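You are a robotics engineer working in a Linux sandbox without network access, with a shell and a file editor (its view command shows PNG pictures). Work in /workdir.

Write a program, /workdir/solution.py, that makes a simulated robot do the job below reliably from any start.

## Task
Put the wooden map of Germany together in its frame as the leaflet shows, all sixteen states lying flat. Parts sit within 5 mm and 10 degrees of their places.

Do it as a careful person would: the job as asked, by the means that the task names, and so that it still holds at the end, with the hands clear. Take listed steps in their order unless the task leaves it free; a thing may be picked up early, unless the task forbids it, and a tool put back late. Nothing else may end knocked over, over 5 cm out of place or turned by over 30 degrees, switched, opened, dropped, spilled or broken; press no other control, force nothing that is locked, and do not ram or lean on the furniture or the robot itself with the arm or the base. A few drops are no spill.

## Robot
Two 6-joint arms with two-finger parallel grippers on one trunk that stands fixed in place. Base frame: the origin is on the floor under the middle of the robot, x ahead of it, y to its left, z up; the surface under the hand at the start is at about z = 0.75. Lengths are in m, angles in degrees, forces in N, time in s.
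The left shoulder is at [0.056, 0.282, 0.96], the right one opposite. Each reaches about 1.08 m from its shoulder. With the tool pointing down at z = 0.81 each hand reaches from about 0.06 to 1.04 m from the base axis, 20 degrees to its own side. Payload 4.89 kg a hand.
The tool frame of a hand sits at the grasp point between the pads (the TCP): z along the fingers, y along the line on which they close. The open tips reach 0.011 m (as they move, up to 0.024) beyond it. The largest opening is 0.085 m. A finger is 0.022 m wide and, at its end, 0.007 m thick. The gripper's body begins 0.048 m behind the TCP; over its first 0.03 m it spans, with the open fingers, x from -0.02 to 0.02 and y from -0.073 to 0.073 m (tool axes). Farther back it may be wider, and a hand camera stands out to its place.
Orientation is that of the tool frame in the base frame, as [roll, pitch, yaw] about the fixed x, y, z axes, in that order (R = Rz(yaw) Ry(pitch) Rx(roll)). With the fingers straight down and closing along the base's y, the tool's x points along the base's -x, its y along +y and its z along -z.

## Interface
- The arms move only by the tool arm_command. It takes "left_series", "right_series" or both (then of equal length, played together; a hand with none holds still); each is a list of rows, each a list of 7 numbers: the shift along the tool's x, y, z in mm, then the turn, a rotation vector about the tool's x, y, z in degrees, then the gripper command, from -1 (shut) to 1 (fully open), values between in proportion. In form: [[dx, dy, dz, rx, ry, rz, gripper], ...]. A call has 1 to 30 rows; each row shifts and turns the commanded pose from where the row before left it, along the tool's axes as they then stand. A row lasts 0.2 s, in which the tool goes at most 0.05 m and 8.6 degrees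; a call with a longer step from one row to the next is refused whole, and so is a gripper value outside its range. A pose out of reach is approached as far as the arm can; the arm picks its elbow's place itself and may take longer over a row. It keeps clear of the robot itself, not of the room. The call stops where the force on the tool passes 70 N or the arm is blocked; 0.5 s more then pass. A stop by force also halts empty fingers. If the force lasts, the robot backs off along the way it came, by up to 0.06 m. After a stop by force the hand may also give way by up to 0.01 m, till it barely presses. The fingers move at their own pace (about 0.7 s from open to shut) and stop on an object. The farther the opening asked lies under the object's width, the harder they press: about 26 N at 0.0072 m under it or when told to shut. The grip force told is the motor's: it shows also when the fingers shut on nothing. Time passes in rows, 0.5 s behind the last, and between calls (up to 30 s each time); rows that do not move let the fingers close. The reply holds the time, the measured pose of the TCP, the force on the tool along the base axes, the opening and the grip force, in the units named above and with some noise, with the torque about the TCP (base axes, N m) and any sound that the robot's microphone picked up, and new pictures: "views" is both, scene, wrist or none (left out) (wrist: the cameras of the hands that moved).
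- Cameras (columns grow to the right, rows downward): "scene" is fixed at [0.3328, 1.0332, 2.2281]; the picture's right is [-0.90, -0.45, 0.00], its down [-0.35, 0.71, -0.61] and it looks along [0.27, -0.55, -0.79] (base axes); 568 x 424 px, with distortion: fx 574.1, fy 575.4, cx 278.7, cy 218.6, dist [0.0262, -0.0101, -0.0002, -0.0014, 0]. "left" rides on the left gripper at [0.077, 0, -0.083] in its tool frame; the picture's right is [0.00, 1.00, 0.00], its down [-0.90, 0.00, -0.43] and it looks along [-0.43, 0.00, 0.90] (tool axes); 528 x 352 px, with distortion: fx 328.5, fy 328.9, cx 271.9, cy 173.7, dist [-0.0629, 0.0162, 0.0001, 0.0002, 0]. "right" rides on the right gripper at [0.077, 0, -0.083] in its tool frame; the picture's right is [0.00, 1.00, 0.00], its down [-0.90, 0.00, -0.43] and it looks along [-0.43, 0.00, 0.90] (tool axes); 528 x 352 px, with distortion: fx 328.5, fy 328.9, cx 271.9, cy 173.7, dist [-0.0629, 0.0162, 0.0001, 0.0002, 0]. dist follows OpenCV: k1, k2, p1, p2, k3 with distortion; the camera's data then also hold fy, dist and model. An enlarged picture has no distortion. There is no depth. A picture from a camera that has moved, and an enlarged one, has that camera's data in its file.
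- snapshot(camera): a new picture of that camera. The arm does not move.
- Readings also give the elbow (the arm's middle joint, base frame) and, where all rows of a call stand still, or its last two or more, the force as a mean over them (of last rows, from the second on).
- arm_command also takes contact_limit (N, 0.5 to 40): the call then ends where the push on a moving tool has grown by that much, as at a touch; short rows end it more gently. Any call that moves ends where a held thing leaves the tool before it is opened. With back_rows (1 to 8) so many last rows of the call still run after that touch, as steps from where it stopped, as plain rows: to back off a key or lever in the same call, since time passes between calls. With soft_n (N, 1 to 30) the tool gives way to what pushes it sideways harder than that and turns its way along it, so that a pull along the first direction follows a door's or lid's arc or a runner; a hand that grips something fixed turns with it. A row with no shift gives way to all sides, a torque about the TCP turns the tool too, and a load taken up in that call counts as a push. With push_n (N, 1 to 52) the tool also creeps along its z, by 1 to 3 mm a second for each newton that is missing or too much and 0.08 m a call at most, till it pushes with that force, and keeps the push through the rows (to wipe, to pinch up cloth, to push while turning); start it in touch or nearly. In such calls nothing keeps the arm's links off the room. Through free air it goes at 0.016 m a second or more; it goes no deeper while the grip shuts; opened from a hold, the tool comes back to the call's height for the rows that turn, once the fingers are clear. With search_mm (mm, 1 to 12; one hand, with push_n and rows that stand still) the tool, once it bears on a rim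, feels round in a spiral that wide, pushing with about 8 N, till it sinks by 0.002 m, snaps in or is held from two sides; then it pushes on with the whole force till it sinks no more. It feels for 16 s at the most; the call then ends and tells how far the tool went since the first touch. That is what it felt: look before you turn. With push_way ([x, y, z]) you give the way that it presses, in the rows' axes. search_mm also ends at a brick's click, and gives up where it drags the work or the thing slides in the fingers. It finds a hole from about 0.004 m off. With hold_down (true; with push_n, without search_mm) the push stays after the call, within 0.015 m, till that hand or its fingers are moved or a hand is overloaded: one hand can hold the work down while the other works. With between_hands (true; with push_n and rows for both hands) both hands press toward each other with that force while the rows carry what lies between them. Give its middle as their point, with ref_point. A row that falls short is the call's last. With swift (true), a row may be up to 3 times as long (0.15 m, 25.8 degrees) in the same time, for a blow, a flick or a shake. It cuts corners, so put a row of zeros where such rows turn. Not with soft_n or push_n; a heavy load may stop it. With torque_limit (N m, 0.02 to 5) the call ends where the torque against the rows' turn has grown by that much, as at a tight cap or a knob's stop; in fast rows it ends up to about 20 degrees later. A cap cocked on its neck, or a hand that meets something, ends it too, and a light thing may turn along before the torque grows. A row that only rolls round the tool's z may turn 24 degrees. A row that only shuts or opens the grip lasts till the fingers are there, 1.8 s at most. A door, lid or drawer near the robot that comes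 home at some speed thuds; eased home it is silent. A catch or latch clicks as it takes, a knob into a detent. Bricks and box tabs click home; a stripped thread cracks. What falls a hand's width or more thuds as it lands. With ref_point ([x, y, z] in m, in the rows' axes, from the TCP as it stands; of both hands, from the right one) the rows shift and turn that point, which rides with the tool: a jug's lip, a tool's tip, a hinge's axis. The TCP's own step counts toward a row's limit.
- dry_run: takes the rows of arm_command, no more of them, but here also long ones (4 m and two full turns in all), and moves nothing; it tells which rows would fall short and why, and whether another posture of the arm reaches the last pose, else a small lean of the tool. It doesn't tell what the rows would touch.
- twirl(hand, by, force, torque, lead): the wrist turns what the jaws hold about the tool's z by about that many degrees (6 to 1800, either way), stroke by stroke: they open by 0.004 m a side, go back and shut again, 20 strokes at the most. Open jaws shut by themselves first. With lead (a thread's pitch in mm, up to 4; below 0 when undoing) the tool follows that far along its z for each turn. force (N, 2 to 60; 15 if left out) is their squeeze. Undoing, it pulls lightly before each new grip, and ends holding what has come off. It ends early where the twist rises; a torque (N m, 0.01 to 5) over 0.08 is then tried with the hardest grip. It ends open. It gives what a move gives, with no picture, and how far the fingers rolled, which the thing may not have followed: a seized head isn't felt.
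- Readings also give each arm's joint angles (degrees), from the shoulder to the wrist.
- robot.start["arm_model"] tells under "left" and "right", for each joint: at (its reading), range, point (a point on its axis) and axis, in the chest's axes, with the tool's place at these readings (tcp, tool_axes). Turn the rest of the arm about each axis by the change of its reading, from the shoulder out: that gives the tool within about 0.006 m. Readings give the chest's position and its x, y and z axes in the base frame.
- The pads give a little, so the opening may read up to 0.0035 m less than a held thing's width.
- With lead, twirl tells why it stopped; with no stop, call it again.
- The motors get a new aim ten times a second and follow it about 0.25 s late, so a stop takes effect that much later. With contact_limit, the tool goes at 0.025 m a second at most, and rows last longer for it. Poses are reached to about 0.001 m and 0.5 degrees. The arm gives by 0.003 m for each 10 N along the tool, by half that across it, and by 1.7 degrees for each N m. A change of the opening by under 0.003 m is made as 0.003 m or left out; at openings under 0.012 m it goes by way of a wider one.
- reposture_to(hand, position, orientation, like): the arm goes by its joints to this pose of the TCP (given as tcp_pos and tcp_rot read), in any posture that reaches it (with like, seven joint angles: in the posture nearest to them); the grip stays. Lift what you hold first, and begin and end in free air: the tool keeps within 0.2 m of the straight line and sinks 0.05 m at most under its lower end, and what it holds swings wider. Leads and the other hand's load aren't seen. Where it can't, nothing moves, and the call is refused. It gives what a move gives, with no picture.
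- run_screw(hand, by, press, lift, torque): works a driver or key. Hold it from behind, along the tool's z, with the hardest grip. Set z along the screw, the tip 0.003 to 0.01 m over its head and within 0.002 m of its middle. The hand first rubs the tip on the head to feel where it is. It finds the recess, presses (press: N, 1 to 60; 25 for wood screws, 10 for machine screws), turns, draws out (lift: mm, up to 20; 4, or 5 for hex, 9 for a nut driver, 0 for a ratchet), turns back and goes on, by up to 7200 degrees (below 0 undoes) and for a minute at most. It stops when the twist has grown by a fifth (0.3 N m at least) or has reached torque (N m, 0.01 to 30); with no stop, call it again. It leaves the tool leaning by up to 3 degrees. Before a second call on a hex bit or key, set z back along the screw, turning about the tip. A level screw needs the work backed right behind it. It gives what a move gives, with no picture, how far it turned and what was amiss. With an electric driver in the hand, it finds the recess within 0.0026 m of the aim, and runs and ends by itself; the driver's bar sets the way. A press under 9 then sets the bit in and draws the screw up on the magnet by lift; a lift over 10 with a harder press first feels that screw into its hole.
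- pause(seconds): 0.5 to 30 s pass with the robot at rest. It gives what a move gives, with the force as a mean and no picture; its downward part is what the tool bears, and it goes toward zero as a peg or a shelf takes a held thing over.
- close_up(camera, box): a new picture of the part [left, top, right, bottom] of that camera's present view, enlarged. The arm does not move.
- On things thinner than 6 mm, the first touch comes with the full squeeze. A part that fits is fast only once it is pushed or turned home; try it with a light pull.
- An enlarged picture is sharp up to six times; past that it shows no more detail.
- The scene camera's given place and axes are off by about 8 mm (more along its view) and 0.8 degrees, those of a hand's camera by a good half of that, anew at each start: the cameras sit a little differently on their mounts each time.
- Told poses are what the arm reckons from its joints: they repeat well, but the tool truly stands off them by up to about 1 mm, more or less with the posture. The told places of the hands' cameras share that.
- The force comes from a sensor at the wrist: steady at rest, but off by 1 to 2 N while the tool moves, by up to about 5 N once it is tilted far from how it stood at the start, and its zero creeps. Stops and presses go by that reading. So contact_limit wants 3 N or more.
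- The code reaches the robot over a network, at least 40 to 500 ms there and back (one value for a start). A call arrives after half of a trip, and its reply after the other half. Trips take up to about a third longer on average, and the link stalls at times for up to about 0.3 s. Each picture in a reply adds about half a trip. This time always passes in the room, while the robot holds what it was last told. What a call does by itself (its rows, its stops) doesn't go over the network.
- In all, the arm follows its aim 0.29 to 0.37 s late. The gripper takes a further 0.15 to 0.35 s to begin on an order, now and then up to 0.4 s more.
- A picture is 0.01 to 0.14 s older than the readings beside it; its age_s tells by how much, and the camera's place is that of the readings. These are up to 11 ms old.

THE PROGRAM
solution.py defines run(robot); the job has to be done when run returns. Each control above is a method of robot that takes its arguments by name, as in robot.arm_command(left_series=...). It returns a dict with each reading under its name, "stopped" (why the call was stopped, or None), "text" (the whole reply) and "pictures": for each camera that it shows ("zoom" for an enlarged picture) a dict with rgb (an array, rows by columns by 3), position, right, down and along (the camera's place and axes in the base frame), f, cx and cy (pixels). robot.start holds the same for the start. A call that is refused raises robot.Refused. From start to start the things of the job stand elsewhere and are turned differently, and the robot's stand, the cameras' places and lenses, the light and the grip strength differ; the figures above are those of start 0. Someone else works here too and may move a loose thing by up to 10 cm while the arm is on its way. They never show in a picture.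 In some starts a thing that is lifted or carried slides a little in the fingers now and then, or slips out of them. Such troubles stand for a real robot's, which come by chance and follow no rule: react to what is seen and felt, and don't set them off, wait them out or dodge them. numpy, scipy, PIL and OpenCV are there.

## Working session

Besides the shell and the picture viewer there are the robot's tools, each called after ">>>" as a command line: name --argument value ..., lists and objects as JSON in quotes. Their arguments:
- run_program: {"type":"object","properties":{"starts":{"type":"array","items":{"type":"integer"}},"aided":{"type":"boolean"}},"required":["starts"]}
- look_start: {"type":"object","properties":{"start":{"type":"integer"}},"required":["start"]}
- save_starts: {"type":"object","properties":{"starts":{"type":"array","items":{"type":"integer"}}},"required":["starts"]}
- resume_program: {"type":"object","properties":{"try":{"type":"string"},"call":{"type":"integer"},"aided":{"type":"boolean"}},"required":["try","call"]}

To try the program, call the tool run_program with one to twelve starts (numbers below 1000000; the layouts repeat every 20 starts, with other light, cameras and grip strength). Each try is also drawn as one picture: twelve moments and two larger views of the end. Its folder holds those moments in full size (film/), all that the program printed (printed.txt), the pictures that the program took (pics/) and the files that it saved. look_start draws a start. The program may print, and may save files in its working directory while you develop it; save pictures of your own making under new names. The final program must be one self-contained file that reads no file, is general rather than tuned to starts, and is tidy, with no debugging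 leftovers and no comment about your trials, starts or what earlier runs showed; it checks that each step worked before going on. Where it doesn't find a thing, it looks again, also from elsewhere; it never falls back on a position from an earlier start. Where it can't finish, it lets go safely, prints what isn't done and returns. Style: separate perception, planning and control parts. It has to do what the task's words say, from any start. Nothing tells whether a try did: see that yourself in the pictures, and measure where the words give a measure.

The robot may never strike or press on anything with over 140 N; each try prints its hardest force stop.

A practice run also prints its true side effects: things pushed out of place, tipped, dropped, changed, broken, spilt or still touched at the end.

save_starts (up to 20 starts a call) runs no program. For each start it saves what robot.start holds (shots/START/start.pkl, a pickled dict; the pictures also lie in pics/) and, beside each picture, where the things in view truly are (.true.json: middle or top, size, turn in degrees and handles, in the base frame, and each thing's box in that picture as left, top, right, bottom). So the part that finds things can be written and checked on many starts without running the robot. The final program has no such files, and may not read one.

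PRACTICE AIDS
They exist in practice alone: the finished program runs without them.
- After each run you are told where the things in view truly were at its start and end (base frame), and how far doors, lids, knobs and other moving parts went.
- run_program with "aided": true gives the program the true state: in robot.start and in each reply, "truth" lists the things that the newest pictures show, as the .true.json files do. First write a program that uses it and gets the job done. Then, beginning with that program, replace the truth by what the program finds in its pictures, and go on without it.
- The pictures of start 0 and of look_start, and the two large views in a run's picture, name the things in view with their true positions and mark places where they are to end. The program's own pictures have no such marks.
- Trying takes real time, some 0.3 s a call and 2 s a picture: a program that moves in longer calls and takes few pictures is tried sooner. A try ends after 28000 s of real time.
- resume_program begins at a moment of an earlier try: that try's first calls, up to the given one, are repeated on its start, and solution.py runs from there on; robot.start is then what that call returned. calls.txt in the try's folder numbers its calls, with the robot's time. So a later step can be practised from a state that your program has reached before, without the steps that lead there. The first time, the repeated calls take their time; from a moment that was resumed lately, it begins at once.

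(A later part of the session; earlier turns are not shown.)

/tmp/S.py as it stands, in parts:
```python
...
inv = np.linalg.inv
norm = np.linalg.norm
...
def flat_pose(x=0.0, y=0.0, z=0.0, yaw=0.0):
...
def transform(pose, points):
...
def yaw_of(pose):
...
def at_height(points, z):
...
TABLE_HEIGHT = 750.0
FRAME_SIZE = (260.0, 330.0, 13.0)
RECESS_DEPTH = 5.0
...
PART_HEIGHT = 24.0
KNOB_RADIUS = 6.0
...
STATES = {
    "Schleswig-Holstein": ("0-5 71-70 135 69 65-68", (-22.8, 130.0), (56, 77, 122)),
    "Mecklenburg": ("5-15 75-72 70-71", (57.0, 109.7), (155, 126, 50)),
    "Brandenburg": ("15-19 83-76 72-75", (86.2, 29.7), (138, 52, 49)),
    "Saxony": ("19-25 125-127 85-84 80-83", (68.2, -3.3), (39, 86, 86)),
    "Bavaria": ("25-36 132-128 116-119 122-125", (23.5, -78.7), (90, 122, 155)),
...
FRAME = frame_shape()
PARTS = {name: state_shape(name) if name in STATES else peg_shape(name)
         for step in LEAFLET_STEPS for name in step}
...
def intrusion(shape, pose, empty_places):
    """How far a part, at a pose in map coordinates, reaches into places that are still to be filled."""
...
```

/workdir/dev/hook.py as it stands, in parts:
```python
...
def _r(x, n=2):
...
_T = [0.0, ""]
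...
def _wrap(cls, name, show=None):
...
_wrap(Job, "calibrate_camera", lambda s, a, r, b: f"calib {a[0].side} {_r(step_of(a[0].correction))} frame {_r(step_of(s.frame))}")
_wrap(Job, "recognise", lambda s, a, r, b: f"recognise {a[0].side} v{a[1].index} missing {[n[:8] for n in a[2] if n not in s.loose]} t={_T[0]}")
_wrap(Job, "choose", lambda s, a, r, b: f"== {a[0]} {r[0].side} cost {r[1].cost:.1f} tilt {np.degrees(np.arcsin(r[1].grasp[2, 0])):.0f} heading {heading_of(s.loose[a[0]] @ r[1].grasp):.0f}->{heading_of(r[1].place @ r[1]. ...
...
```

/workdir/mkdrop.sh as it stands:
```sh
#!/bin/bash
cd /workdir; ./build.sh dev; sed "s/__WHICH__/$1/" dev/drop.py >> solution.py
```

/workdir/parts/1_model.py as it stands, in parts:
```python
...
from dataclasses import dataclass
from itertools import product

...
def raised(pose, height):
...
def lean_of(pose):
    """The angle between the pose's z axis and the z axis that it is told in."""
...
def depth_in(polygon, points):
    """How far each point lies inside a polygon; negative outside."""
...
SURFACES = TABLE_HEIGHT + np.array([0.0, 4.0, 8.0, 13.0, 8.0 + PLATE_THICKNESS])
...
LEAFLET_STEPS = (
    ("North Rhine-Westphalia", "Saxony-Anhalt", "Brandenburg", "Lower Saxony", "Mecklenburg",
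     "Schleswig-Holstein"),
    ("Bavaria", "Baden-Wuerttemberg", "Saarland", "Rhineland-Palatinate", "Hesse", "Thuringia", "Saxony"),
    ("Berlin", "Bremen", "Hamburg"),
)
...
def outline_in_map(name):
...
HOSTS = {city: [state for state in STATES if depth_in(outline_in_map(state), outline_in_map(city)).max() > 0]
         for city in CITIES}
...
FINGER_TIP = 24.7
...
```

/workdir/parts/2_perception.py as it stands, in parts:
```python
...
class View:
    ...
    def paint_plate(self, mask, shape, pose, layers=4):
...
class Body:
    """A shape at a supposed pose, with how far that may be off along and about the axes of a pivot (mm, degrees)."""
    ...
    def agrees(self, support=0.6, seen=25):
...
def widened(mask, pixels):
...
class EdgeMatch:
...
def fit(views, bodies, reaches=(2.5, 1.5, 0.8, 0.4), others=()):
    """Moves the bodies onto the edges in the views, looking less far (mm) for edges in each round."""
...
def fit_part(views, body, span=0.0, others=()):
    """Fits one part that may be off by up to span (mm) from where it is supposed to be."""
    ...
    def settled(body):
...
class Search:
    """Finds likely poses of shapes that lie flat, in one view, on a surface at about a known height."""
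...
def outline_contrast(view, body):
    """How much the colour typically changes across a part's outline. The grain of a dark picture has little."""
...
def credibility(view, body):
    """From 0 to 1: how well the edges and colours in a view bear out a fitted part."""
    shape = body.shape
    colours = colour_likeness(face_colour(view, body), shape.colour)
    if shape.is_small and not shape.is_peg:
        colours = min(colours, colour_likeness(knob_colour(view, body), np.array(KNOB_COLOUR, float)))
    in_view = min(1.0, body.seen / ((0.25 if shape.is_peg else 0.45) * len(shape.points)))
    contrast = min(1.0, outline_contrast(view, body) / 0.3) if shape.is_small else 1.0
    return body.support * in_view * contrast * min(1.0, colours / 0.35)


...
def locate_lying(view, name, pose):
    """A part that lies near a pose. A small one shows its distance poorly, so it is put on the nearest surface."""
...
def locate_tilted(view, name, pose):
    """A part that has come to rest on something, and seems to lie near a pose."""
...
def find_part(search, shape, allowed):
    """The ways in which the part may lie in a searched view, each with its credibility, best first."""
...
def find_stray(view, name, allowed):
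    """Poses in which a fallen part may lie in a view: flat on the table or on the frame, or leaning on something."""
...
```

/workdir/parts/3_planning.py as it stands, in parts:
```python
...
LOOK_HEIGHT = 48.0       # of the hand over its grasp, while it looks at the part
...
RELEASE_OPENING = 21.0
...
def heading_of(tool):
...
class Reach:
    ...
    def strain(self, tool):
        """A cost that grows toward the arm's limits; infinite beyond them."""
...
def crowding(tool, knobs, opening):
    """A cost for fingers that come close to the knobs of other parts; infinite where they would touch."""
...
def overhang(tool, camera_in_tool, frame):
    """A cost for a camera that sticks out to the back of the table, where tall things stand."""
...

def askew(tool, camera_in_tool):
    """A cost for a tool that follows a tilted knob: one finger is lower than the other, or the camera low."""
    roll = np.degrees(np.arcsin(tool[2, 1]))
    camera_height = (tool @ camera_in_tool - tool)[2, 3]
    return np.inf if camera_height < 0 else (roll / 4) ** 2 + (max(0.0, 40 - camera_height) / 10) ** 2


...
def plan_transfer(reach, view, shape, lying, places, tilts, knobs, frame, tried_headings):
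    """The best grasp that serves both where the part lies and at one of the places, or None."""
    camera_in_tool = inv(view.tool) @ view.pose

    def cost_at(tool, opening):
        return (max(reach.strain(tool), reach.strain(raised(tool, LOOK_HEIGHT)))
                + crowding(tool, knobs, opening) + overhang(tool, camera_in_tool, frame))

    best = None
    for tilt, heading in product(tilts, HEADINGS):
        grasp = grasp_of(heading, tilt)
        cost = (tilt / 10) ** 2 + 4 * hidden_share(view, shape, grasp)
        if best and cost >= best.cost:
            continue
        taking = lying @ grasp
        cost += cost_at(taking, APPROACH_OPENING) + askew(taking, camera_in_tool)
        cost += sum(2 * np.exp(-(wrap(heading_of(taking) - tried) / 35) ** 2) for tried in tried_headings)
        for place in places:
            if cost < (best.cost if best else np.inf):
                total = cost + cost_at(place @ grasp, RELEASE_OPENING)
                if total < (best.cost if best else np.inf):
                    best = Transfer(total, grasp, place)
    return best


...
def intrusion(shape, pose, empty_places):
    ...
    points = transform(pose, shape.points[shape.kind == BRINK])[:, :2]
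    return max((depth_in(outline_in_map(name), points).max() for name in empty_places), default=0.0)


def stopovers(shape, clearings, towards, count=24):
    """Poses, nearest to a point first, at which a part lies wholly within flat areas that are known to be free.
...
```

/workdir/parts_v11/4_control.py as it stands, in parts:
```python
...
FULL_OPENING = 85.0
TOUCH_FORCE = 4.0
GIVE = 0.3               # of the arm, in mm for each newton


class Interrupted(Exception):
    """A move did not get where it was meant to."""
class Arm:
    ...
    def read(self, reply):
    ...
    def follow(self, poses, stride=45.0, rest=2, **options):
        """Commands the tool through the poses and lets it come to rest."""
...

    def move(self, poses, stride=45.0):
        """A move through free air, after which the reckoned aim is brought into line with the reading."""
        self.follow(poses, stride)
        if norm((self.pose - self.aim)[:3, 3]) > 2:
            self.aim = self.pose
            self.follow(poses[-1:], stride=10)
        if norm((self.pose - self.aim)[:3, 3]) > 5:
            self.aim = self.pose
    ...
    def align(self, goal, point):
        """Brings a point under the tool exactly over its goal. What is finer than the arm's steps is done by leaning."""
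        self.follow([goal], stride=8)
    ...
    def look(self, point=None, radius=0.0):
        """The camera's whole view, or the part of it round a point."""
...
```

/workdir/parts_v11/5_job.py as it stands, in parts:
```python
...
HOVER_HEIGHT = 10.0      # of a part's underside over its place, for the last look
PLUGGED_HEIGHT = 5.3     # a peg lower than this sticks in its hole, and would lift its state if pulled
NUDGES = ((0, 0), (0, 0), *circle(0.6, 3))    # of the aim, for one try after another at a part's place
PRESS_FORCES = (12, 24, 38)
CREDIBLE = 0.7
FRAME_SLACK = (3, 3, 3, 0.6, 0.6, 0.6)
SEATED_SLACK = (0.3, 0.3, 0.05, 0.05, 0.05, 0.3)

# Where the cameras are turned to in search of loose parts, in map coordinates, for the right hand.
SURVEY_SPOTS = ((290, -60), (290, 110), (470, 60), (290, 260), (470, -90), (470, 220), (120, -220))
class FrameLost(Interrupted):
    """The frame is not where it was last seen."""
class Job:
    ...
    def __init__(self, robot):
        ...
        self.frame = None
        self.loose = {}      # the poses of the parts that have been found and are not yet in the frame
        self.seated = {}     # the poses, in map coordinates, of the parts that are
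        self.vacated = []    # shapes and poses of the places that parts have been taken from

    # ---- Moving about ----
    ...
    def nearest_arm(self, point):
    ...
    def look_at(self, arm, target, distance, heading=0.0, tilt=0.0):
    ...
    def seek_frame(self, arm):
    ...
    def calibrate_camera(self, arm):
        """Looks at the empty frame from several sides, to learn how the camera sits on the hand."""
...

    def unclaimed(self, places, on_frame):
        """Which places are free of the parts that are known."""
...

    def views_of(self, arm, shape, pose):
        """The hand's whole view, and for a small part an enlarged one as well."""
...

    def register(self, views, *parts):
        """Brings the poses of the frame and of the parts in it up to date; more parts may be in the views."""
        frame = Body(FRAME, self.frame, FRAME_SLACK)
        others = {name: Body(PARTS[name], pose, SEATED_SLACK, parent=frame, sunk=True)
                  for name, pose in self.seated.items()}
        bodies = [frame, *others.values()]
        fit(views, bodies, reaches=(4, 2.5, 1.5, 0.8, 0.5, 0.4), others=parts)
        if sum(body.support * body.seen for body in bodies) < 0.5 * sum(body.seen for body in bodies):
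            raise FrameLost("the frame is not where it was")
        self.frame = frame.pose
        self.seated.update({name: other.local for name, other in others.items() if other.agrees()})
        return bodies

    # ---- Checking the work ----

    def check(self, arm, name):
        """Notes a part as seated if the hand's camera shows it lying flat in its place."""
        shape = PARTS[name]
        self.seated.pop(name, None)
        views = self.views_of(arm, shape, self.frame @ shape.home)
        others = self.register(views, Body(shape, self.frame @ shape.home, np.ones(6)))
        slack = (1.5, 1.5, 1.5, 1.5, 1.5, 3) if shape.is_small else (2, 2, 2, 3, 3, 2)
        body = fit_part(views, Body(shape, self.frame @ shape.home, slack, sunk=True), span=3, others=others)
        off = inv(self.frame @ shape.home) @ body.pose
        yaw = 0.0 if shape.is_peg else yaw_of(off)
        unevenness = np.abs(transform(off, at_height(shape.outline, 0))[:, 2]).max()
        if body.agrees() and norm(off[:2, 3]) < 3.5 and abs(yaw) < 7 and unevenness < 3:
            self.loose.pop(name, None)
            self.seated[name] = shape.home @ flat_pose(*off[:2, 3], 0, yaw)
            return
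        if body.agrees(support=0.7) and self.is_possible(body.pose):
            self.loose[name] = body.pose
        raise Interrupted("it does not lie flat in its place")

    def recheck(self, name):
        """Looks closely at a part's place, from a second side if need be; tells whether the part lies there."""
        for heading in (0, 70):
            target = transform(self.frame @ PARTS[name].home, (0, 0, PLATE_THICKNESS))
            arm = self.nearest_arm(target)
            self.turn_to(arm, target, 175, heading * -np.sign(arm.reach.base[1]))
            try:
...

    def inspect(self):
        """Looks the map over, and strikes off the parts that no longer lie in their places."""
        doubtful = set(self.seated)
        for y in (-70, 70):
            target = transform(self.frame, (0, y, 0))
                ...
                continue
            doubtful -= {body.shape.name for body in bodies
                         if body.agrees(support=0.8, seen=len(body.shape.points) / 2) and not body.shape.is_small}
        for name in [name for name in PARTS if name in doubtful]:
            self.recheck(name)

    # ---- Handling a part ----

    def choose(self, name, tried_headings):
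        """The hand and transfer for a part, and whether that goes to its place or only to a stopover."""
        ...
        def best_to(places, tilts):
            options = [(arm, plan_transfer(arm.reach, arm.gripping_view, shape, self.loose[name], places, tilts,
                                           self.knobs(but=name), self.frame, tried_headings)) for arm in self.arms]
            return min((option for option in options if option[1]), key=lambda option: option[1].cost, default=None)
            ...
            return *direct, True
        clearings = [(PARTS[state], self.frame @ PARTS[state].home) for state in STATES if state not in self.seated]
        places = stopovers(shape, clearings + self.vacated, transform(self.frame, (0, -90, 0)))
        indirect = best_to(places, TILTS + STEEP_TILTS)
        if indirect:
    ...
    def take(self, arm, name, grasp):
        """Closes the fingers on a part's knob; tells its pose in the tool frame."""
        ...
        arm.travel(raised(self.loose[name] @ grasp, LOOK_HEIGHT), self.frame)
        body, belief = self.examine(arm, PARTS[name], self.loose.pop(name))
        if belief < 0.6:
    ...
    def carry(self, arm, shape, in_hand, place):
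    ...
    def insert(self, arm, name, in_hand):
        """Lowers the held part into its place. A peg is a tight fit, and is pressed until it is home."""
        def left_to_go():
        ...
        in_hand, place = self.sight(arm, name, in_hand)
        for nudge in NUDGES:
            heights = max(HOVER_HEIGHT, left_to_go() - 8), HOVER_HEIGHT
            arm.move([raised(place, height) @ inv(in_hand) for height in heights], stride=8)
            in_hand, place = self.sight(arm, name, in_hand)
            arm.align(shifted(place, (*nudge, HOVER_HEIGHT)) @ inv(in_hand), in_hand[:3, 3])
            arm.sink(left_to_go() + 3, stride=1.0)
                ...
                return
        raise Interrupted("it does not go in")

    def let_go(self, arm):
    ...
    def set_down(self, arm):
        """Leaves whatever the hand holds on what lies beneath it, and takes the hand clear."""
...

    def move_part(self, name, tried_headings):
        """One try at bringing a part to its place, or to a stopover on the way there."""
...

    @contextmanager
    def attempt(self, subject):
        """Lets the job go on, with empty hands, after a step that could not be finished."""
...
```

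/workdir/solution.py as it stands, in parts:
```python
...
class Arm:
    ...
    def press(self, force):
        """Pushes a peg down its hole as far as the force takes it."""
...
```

View /workdir/v/a.png

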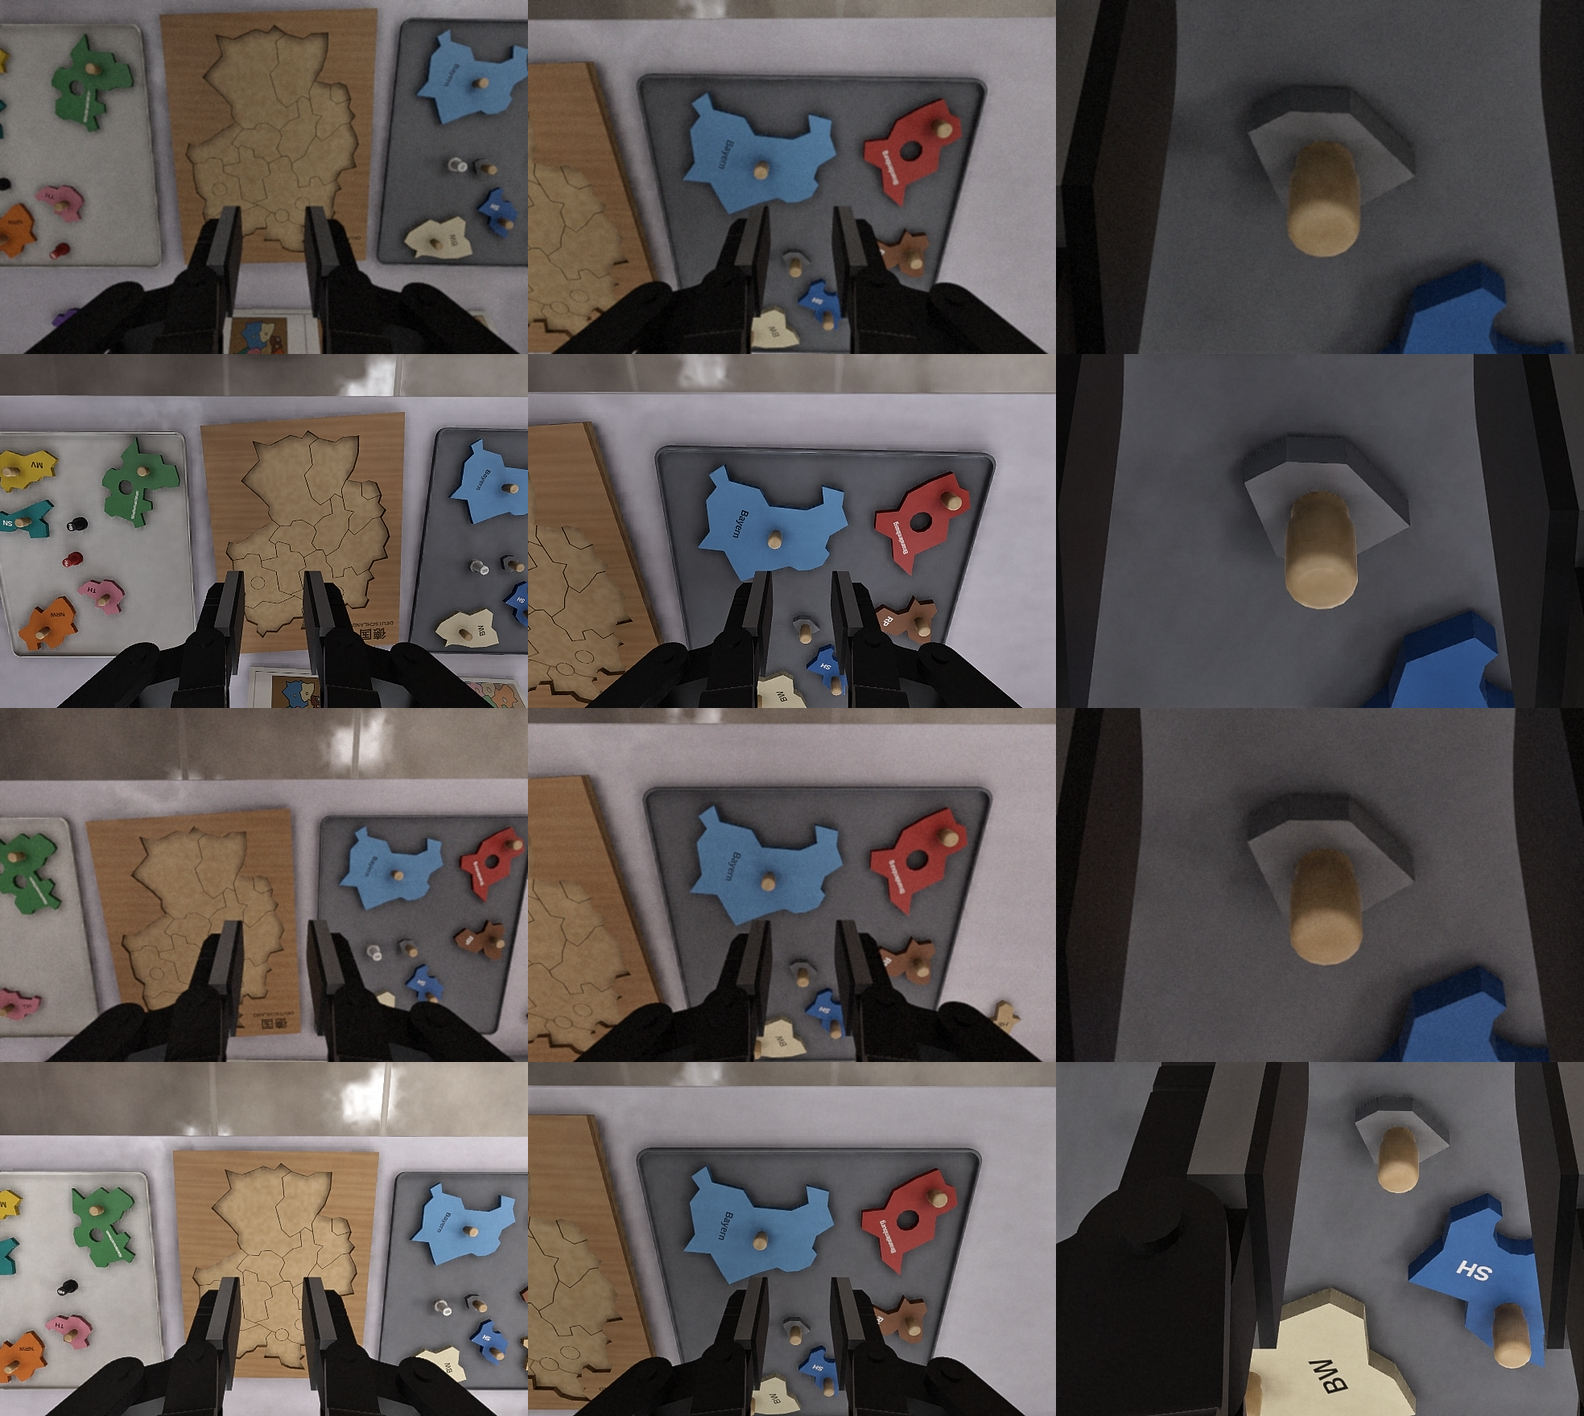

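```bash
cd /workdir && cat > ed.py <<'E'
def edit(p,pairs):
    p='/workdir/'+p; s=open(p).read()
    for a,b in pairs:
        assert s.count(a)==1,(s.count(a),a); s=s.replace(a,b)
    open(p,'w').write(s)
def between(p,start,end,new):
    p='/workdir/'+p; s=open(p).read(); assert s.count(start)==1,(s.count(start),start)
    i=s.index(start); j=s.index(end,i+1); open(p,'w').write(s[:i]+new+s[j:])
E
python3 - <<'E'
from ed import *
edit('parts/2_perception.py',[('outline_contrast(view, body) / 0.3) if shape.is_small else','outline_contrast(view, body) / 0.25) if shape.is_peg else')])
edit('parts/4_control.py',[
('''    def move(self, poses, stride=45.0):''','''    def move(self, poses, stride=45.0, **options):'''),
('''        self.follow(poses, stride)
''','''        self.follow(poses, stride, **options)
'''),
('''self.follow(poses[-1:], stride=10)''','''self.follow(poses[-1:], stride=10, **options)'''),
('''TOUCH_FORCE = 4.0
''','''TOUCH_FORCE = 4.0
BUMP_FORCE = 8.0
'''),
])
J='parts/5_job.py'
edit(J,[
('''CREDIBLE = 0.7
''','''CREDIBLE = 0.7
TRIES_PER_PART = 10
TRIES_IN_ALL = 70
'''),
('''        self.vacated = []    # shapes and poses of the places that parts have been taken from
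''','''        self.doubtful = set()        # seated parts that a picture did not show as expected
        self.vacated = {}            # where, off the frame, parts have been taken from
        self.tries = Counter()       # for each part, since it was last seated
        self.tried_headings = {name: [] for name in PARTS}
'''),
('''        self.loose = {}      # the poses''','''        self.loose = {}              # the poses'''),
('''        self.seated = {}     # the poses''','''        self.seated = {}             # the poses'''),
])
between(J,'''    def unclaimed(''','''    def views_of(''','''    def over_frame(self, points):
        return (np.abs(transform(inv(self.frame), points)[..., :2]) < np.array(FRAME_SIZE[:2]) / 2).all(axis=-1)

    def knobs(self, but=None):
        poses = {**self.loose, **{name: self.frame @ pose for name, pose in self.seated.items()}}
        return np.array([transform(pose, (0, 0, PART_HEIGHT - 3)) for name, pose in poses.items() if name != but])

    def unclaimed(self, places):
        """Which places are free of the knobs of the parts that are known."""
        free = np.ones(len(places), bool)
        for knob in self.knobs():
            free &= norm(places - knob[:2], axis=1) > 1.7 * KNOB_RADIUS
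        return free

    def unclaimed_off_frame(self, places):
        return self.unclaimed(places) & ~self.over_frame(at_height(places, TABLE_HEIGHT))

    def is_possible(self, pose):
        """Whether a part can lie there. An empty place in the frame looks like its part, sunk into the floor."""
        return not self.over_frame(pose[:3, 3]) or (inv(self.frame) @ pose)[2, 3] > -RECESS_DEPTH - 3

    def examine(self, arm, name, pose, may_lean=False):
        """A lying part as an enlarged picture shows it, and how credible it is there."""
        view = arm.look(transform(pose, (0, 0, 10)), PARTS[name].radius + 14)
        body = locate_lying(view, name, pose)
        belief = credibility(view, body)
        if may_lean and belief < 0.88:
            tilted = locate_tilted(view, name, pose)
            if credibility(view, tilted) > max(belief + 0.08, 0.8):
                return tilted, credibility(view, tilted)
        return body, belief

    def recognise(self, arm, view, names):
        """Notes which of the named parts lie flat beside the frame; small or doubtful ones get an enlarged look."""
        search = Search(view, TABLE_HEIGHT + 3)
        for name in sorted(set(names) - set(self.loose), key=lambda name: -PARTS[name].radius):
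            for body, belief in find_part(search, PARTS[name], self.unclaimed_off_frame):
                if belief < 0.85 or PARTS[name].is_small:
                    body, belief = self.examine(arm, name, body.pose)
                if belief > CREDIBLE:
                    self.loose[name] = body.pose
                    break

    def survey(self, arm, spots):
        for spot in spots:
            if len(self.loose) < len(PARTS):
                self.recognise(arm, self.look_at(arm, self.beside_frame(arm, spot), 290), PARTS)

    def beside_frame(self, arm, spot):
        return transform(self.frame, (-spot[0] if arm is self.left else spot[0], spot[1], -FRAME_SIZE[2]))

    def spot(self, name, target, heading=0.0):
        """Turns a camera to a point, and notes a stray part if it lies in view, be it on top of others."""
        arm = self.nearest_arm(target)
        view = self.look_at(arm, target, 270, heading, tilt=8)
        for pose in find_stray(view, name, self.unclaimed if PARTS[name].is_small else anywhere):
            body, belief = self.examine(arm, name, pose, may_lean=True)
            if belief > CREDIBLE and self.is_possible(body.pose):
                self.loose[name] = body.pose
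                return True
        return False

    def seek_near(self, name, point):
        """Looks for a part round a point, from more than one side."""
        looks = ((0, 0), 0), ((60, 50), 30), ((-60, -50), -30), ((60, -50), -30), ((-60, 50), 30)
        return any(self.spot(name, np.r_[point[:2] + offset, TABLE_HEIGHT], heading) for offset, heading in looks)

    def seek(self, name):
        """Looks for a part on the frame, then all over the table; each time round from another side."""
        targets = [transform(self.frame, (0, y, 0)) for y in (-70, 70)]
        targets += [self.beside_frame(arm, spot) for spot, arm in product(SURVEY_SPOTS, self.arms)]
        heading = (0, 35, -35)[self.tries[name] // 2 % 3]
        return any(self.spot(name, target, heading) for target in targets)

''')
between(J,'''    def register(''','''    def recheck(''','''    def register(self, views, *parts):
        """Brings the poses of the frame and of the parts in it up to date; more parts may be in the views."""
        frame = Body(FRAME, self.frame, FRAME_SLACK)
        others = {name: Body(PARTS[name], pose, SEATED_SLACK, parent=frame, sunk=True)
                  for name, pose in self.seated.items()}
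        strays = [Body(PARTS[name], self.loose[name], np.ones(6), on_top=True) for name in self.strays()]
        bodies = [frame, *others.values()]
        fit(views, bodies, reaches=(4, 2.5, 1.5, 0.8, 0.5, 0.4), others=[*parts, *strays])
        if sum(body.support * body.seen for body in bodies) < 0.5 * sum(body.seen for body in bodies):
            raise FrameLost("the frame is not where it was")
        self.frame = frame.pose
        for name, other in others.items():
            if other.agrees():
                self.seated[name] = other.local
            elif other.seen > 60 and other.support < 0.4:
                self.doubtful.add(name)
        return bodies

    def strays(self):
        """The loose parts that lie on the frame."""
        return [name for name, pose in self.loose.items() if self.over_frame(pose[:3, 3])]

    # ---- Checking the work ----

    def check(self, arm, name):
        """Notes a part as seated if the hand's camera shows it lying flat in its place."""
        shape = PARTS[name]
        self.seated.pop(name, None)
        self.loose.pop(name, None)
        views = self.views_of(arm, shape, self.frame @ shape.home)
        others = self.register(views, Body(shape, self.frame @ shape.home, np.ones(6)))
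        slack = (1.5, 1.5, 1.5, 1.5, 1.5, 3) if shape.is_small else (2, 2, 2, 3, 3, 2)
        body = fit_part(views, Body(shape, self.frame @ shape.home, slack, sunk=True), span=3, others=others)
        off = inv(self.frame @ shape.home) @ body.pose
        yaw = 0.0 if shape.is_peg else yaw_of(off)
        in_map = shape.home @ flat_pose(*off[:2, 3], 0, yaw)
        unevenness = np.abs(transform(off, at_height(shape.outline, 0))[:, 2]).max()
        empty_places = [state for state in STATES if state not in self.seated and state != name]
        in_the_way = intrusion(shape, in_map, empty_places) > 1.0 and self.tries[name] < 4 and not shape.is_peg
        if body.agrees() and norm(off[:2, 3]) < 3.5 and abs(yaw) < 7 and unevenness < 3 and not in_the_way:
            self.seated[name] = in_map
            return
        if body.agrees(support=0.7) and self.is_possible(body.pose):
            self.loose[name] = body.pose
        raise Interrupted("it does not lie well in its place")

''')
open('/tmp/x','w')
E
sed -n '/def recheck/,/def take/p' parts/5_job.py | head -5; grep -n "held" parts/*.py dev/*.py | cut -c1-170
```

```text
    def recheck(self, name):
        """Looks closely at a part's place, from a second side if need be; tells whether the part lies there."""
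        for heading in (0, 70):
            target = transform(self.frame @ PARTS[name].home, (0, 0, PLATE_THICKNESS))
            arm = self.nearest_arm(target)
parts/2_perception.py:88:    def __init__(self, shape, pose, slack, pivot=np.eye(4), parent=None, held=False, sunk=False):
parts/2_perception.py:95:        self.held = held
parts/2_perception.py:115:    """What hides what: the fingers hide all, a held part all else, knobs the plates, plates the frame."""
parts/2_perception.py:118:        held, knobs, plates, tops = (view.blank() for _ in range(4))
parts/2_perception.py:122:                view.paint_plate(held if body.held else plates, body.shape, body.pose)
parts/2_perception.py:126:        self.of_plates = self.of_knobs | widened(knobs | held, 2)
parts/2_perception.py:139:        return (self.of_knobs if body.held else self.of_plates) | widened(own, 2)
parts/2_perception.py:301:def locate_held(views, name, tool, in_hand):
parts/2_perception.py:313:    best = settled(Body(shape, supposed, slack, pinch, held=True))
parts/2_perception.py:319:        body = settled(fit_part(views, Body(PARTS[name], moved, slack * (2, 1, 2, 1, 2, 2), pinch, held=True), span=3))
parts/3_planning.py:148:    """How much of a held part's outline the hand's camera would not see."""
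parts/5_job.py:290:        """Measures the held part against the frame; tells its pose in the tool frame and its place."""
parts/5_job.py:295:        body = locate_held(views, name, arm.pose, in_hand)
parts/5_job.py:303:        """Lowers the held part into its place. A peg is a tight fit, and is pressed until it is home."""
dev/dbg.py:44:            x=S.Body(S.FRAME if b['name']=='frame' else S.PARTS[b['name']],b['supposed'],b['slack'],parent=bodies[0] if b['child'] else None,held=b['held'],
dev/hook.py:38:                                  held=b.held, sunk=b.sunk, seen=b.seen, support=b.support, swell=b.swell) for b in bodies]))
dev/hook.py:51:def _held(a, k, b):
dev/hook.py:53:    return _note("held", a[0], [b], (a[2], a[3])) + _b(b) + f" slid {_r((new - a[3])[:3, 3])} {_r(step_of(new @ inv(a[3]))[3:], 1)}" + _off(b)
dev/hook.py:54:_wrapf("locate_held", _held)
```

```bash
cd /workdir && python3 - <<'E'
from ed import *
import re
s=open('parts/2_perception.py').read()
s=s.replace('held=True','on_top=True').replace('held=False','on_top=False').replace('body.held','body.on_top')
open('parts/2_perception.py','w').write(s)
edit('parts/2_perception.py',[
('''        self.held = held
''','''        self.on_top = on_top       # is held above the others, or lies on them
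'''),
('''the fingers hide all, a held part all else,''','''the fingers hide all, a part on top all else,'''),
('''        held, knobs, plates, tops = (''','''        above, knobs, plates, tops = ('''),
('''view.paint_plate(held if''','''view.paint_plate(above if'''),
('''widened(knobs | held, 2)''','''widened(knobs | above, 2)'''),
('''        body = settled(fit_part(views, Body(PARTS[name], moved, slack * (2, 1, 2, 1, 2, 2), pinch, on_top=True), span=3))
''','''        body = Body(PARTS[name], moved, slack * (2, 1, 2, 1, 2, 2), pinch, on_top=True)
        body = settled(fit_part(views, body, span=3))
'''),
])
edit('dev/dbg.py',[("held=b['held']","on_top=b['held']")])
edit('dev/hook.py',[("held=b.held","held=b.on_top"),
('''f"recognise {a[0].side} v{a[1].index} missing {[n[:8] for n in a[2] if n not in s.loose]} t={_T[0]}")''','''f"recognise {a[0].side} v{a[1].index} missing {[n[:8] for n in PARTS if n not in s.loose]} t={_T[0]}")
_wrap(Job, "spot", lambda s, a, r, b: f"spot {a[0]} at {_r(a[1], 0)} -> {r} last v{len(_VIEWS) - 1} t={_T[0]} cpu={_tm.process_time():.0f}")
_wrap(Job, "recheck", lambda s, a, r, b: f"recheck {a[0]} -> {r} loose {a[0] in s.loose} t={_T[0]}")'''),
])
edit('parts/1_model.py',[('from itertools import product','from itertools import cycle, product')])
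J='parts/5_job.py'
edit(J,[
('''        self.tried_headings = {name: [] for name in PARTS}
''','''        self.tried_headings = {name: [] for name in PARTS}
        self.search_headings = cycle((0, 35, -35))
'''),
('''(0, 35, -35)[self.tries[name] // 2 % 3]''','''next(self.search_headings)'''),
('''        strays = [Body(PARTS[name], self.loose[name], np.ones(6), on_top=True) for name in self.strays()]
''',''),
('''others=[*parts, *strays])''','''others=[*parts, *self.strays().values()])'''),
('''    def strays(self):
        """The loose parts that lie on the frame."""
        return [name for name, pose in self.loose.items() if self.over_frame(pose[:3, 3])]

''',''),
('''    def unclaimed(self, places):''','''    def strays(self):
        """The loose parts that lie on the frame."""
        return {name: Body(PARTS[name], pose, np.ones(6), on_top=True)
                for name, pose in self.loose.items() if self.over_frame(pose[:3, 3])}

    def clearings(self):
        """Shapes and poses of the places beside the frame that parts have left, and that are still free."""
        knobs = self.knobs().reshape(-1, 3)
        return [(PARTS[name], pose) for name, pose in self.vacated.items()
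                if (depth_in(PARTS[name].outline, transform(inv(pose), knobs)[:, :2]) < 0).all()]

    def empty_places(self):
        return [state for state in STATES if state not in self.seated]

    def unclaimed(self, places):'''),
('''        self.loose.pop(name, None)
        views = self.views_of(arm, shape, self.frame @ shape.home)
        others = self.register(views, Body(shape, self.frame @ shape.home, np.ones(6)))
''','''        views = self.views_of(arm, shape, self.frame @ shape.home)
        others = self.register(views, Body(shape, self.frame @ shape.home, np.ones(6)))
        others += [stray for stray in self.strays().values() if stray.shape is not shape]
'''),
('''        empty_places = [state for state in STATES if state not in self.seated and state != name]
        in_the_way = intrusion(shape, in_map, empty_places) > 1.0 and self.tries[name] < 4 and not shape.is_peg
''','''        in_the_way = self.tries[name] < 4 and intrusion(shape, in_map, self.empty_places()) > 1.0
'''),
('''            self.seated[name] = in_map
''','''            self.loose.pop(name, None)
            self.seated[name], self.tries[name] = in_map, 0
'''),
('''    def inspect(self):
        """Looks the map over, and strikes off the parts that no longer lie in their places."""
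        doubtful = set(self.seated)
''','''    def settle_doubts(self):
        for name in [name for name in self.seated if name in self.doubtful]:
            self.recheck(name)
        self.doubtful.clear()

    def inspect(self):
        """Looks the map over, and strikes off the parts that no longer lie in their places."""
        confirmed = set()
'''),
('''            doubtful -= {body.shape.name for body in bodies
                         if body.agrees(support=0.8, seen=len(body.shape.points) / 2) and not body.shape.is_small}
        for name in [name for name in PARTS if name in doubtful]:
            self.recheck(name)
''','''            confirmed |= {body.shape.name for body in bodies
                          if body.agrees(support=0.8, seen=len(body.shape.points) / 2) and not body.shape.is_small}
        self.doubtful = set(self.seated) - confirmed
        self.settle_doubts()
'''),
('''    def choose(self, name, tried_headings):''','''    def choose(self, name):'''),
('''                                           self.knobs(but=name), self.frame, tried_headings)) for arm in self.arms]''',
 '''                                           self.knobs(but=name), self.frame, self.tried_headings[name]))
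                       for arm in self.arms]'''),
('''        clearings = [(PARTS[state], self.frame @ PARTS[state].home) for state in STATES if state not in self.seated]
        places = stopovers(shape, clearings + self.vacated, transform(self.frame, (0, -90, 0)))
''','''        in_frame = [(PARTS[state], self.frame @ PARTS[state].home) for state in self.empty_places()]
        places = stopovers(shape, in_frame + self.clearings(), transform(self.frame, (0, -90, 0)))
'''),
('''self.examine(arm, PARTS[name], self.loose.pop(name))''','''self.examine(arm, name, self.loose.pop(name))'''),
('''        for nudge in NUDGES:
            heights = max(HOVER_HEIGHT, left_to_go() - 8), HOVER_HEIGHT
            arm.move([raised(place, height) @ inv(in_hand) for height in heights], stride=8)
''','''        heights = max(HOVER_HEIGHT, left_to_go() - 8), HOVER_HEIGHT
        arm.move([raised(place, height) @ inv(in_hand) for height in heights], stride=8, contact_limit=BUMP_FORCE)
        for nudge in NUDGES:
'''),
('''                return
        raise Interrupted("it does not go in")''','''                return
            arm.move([raised(place, HOVER_HEIGHT) @ inv(in_hand)], stride=8)
        raise Interrupted("it does not go in")'''),
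])
between(J,'''    def move_part(''','''    @contextmanager''','''    def take_back(self, arm, name, grasp, origin):
        """Carries a held part to a free place beside the frame, if the hand gets there, or else to where it lay."""
        shape, clearings = PARTS[name], self.clearings()
        places = [pose for other, pose in clearings if other is shape] + stopovers(shape, clearings, origin[:3, 3])
        place = next((place for place in places if np.isfinite(
            grasp_cost(arm.reach, arm.camera_in_tool, place @ grasp, RELEASE_OPENING, self.knobs(), self.frame))), origin)
        self.carry(arm, shape, inv(grasp), place)

    def move_part(self, name):
        """One try at bringing a part to its place, or to a stopover on the way there."""
        shape, origin = PARTS[name], self.loose[name]
        off = inv(self.frame @ shape.home) @ origin
        is_plugged = shape.is_peg and norm(off[:2, 3]) < 3 and off[2, 3] < PLUGGED_HEIGHT
        arm, transfer, direct = self.choose(name)
        self.tried_headings[name].append(heading_of(origin @ transfer.grasp))
        try:
            in_hand = self.take(arm, name, transfer.grasp)
            if lean_of(origin) < 2 and origin[2, 3] < SURFACES[1] + 3:
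                self.vacated[name] = origin
            if is_plugged:
                arm.press(PRESS_FORCES[-1])
            else:
                self.carry(arm, shape, in_hand, transfer.place)
                if not direct:
                    self.set_down(arm)
                    self.loose[name] = transfer.place
                    return
                self.insert(arm, name, in_hand)
            self.let_go(arm)
            self.check(arm, name)
        except Interrupted as trouble:
            print(f"{name}: {trouble}")
            if arm.holds_knob:
                with suppress(Interrupted):
                    self.take_back(arm, name, transfer.grasp, origin)
            last_seen = transform(arm.pose, (0, 0, FINGER_TIP))
            self.set_down(arm)
            if isinstance(trouble, FrameLost):
                self.seek_frame(arm)
            if name not in self.loose:
                self.seek_near(name, last_seen)

    def put_in(self, name):
        self.tries[name] += 1
        may_be_in = name not in self.loose or norm((self.frame @ PARTS[name].home - self.loose[name])[:2, 3]) < 4
        if may_be_in and self.recheck(name):
            return
        if name not in self.loose and not self.seek(name):
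            self.tries[name] += 2
            raise Interrupted("it is not to be seen")
        self.move_part(name)

    def next_part(self):
        """The leaflet's next part, unless one lies in the way on the frame. What keeps failing is put off."""
        def rank(name):
            lacks_host = any(host not in self.seated for host in HOSTS.get(name, ()))
            step = -1 if name in strays else [name in step for step in LEAFLET_STEPS].index(True)
            height = self.loose[name][2, 3] if name in strays else 0
            return lacks_host, step + self.tries[name] // 4, self.tries[name] // 2, -height

        strays = self.strays()
        left = [name for name in PARTS if name not in self.seated and self.tries[name] < TRIES_PER_PART]
        return min(left, key=rank, default=None)

    def run(self):
        self.seek_frame(self.left)
        for arm in self.arms:
            self.calibrate_camera(arm)
            self.survey(arm, SURVEY_SPOTS[:2])
        for spot, arm in product(SURVEY_SPOTS[2:], (self.right, self.left)):
            self.survey(arm, [spot])
        for _ in range(TRIES_IN_ALL):
            name = self.next_part()
            if name is None:
                break
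            with self.attempt(name):
                self.put_in(name)
            with self.attempt("The map"):
                self.settle_doubts()
                if self.next_part() is None:
                    self.inspect()

''')
edit('parts/3_planning.py',[
('''    camera_in_tool = inv(view.tool) @ view.pose

    def cost_at(tool, opening):
        return (max(reach.strain(tool), reach.strain(raised(tool, LOOK_HEIGHT)))
                + crowding(tool, knobs, opening) + overhang(tool, camera_in_tool, frame))

    best = None
''','''    def cost_at(tool, opening):
        return grasp_cost(reach, camera_in_tool, tool, opening, knobs, frame)

    camera_in_tool, best = inv(view.tool) @ view.pose, None
'''),
('''def askew(''','''def grasp_cost(reach, camera_in_tool, tool, opening, knobs, frame):
    """A cost for taking or leaving a part with the tool at a pose; infinite where that cannot be done."""
    return (max(reach.strain(tool), reach.strain(raised(tool, LOOK_HEIGHT)))
            + crowding(tool, knobs, opening) + overhang(tool, camera_in_tool, frame))


def askew('''),
('''    return max((depth_in(outline_in_map(name), points).max() for name in empty_places), default=0.0)''',
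'''    others = [name for name in empty_places if name != shape.name]
    return max((depth_in(outline_in_map(name), points).max() for name in others), default=0.0)'''),
])
E
grep -n "search_headings\|def seek\b" parts/5_job.py; ./build.sh; python3 -m pyflakes solution.py 2>&1 | head; awk 'length>120{print FILENAME": "FNR}' parts/*.py
```

```text
37:        self.search_headings = cycle((0, 35, -35))
171:    def seek(self, name):
175:        heading = next(self.search_headings)
1747 solution.py
python3.13: No module named pyflakes
parts/4_control.py: 97
parts/5_job.py: 355
```

```bash
cd /workdir && python3 - <<'E'
from ed import *
edit('parts/5_job.py',[
('''            if lean_of(origin) < 2 and origin[2, 3] < SURFACES[1] + 3:''','''            if lean_of(origin) < 2 and not self.over_frame(origin[:3, 3]):'''),
('''        shape, clearings = PARTS[name], self.clearings()
''','''        def is_reachable(place):
            return grasp_cost(arm.reach, arm.camera_in_tool, place @ grasp, RELEASE_OPENING, knobs, self.frame) < np.inf

        shape, clearings, knobs = PARTS[name], self.clearings(), self.knobs()
'''),
('''        place = next((place for place in places if np.isfinite(
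            grasp_cost(arm.reach, arm.camera_in_tool, place @ grasp, RELEASE_OPENING, self.knobs(), self.frame))), origin)
        self.carry(arm, shape, inv(grasp), place)
''','''        self.carry(arm, shape, inv(grasp), next(filter(is_reachable, places), origin))
'''),
])
edit('parts/4_control.py',[('''Brings a point under the tool exactly over its goal. What is finer than the arm's steps is done by leaning.''','''Brings a point under the tool exactly over its goal; finer than the arm's steps, that is done by leaning.''')])
E
awk 'length>120{print FILENAME": "FNR}' parts/*.py; ./mkdrop.sh 'list(STATES)[:7]+list(STATES)[8:]'
```

```text
1840 solution.py
```

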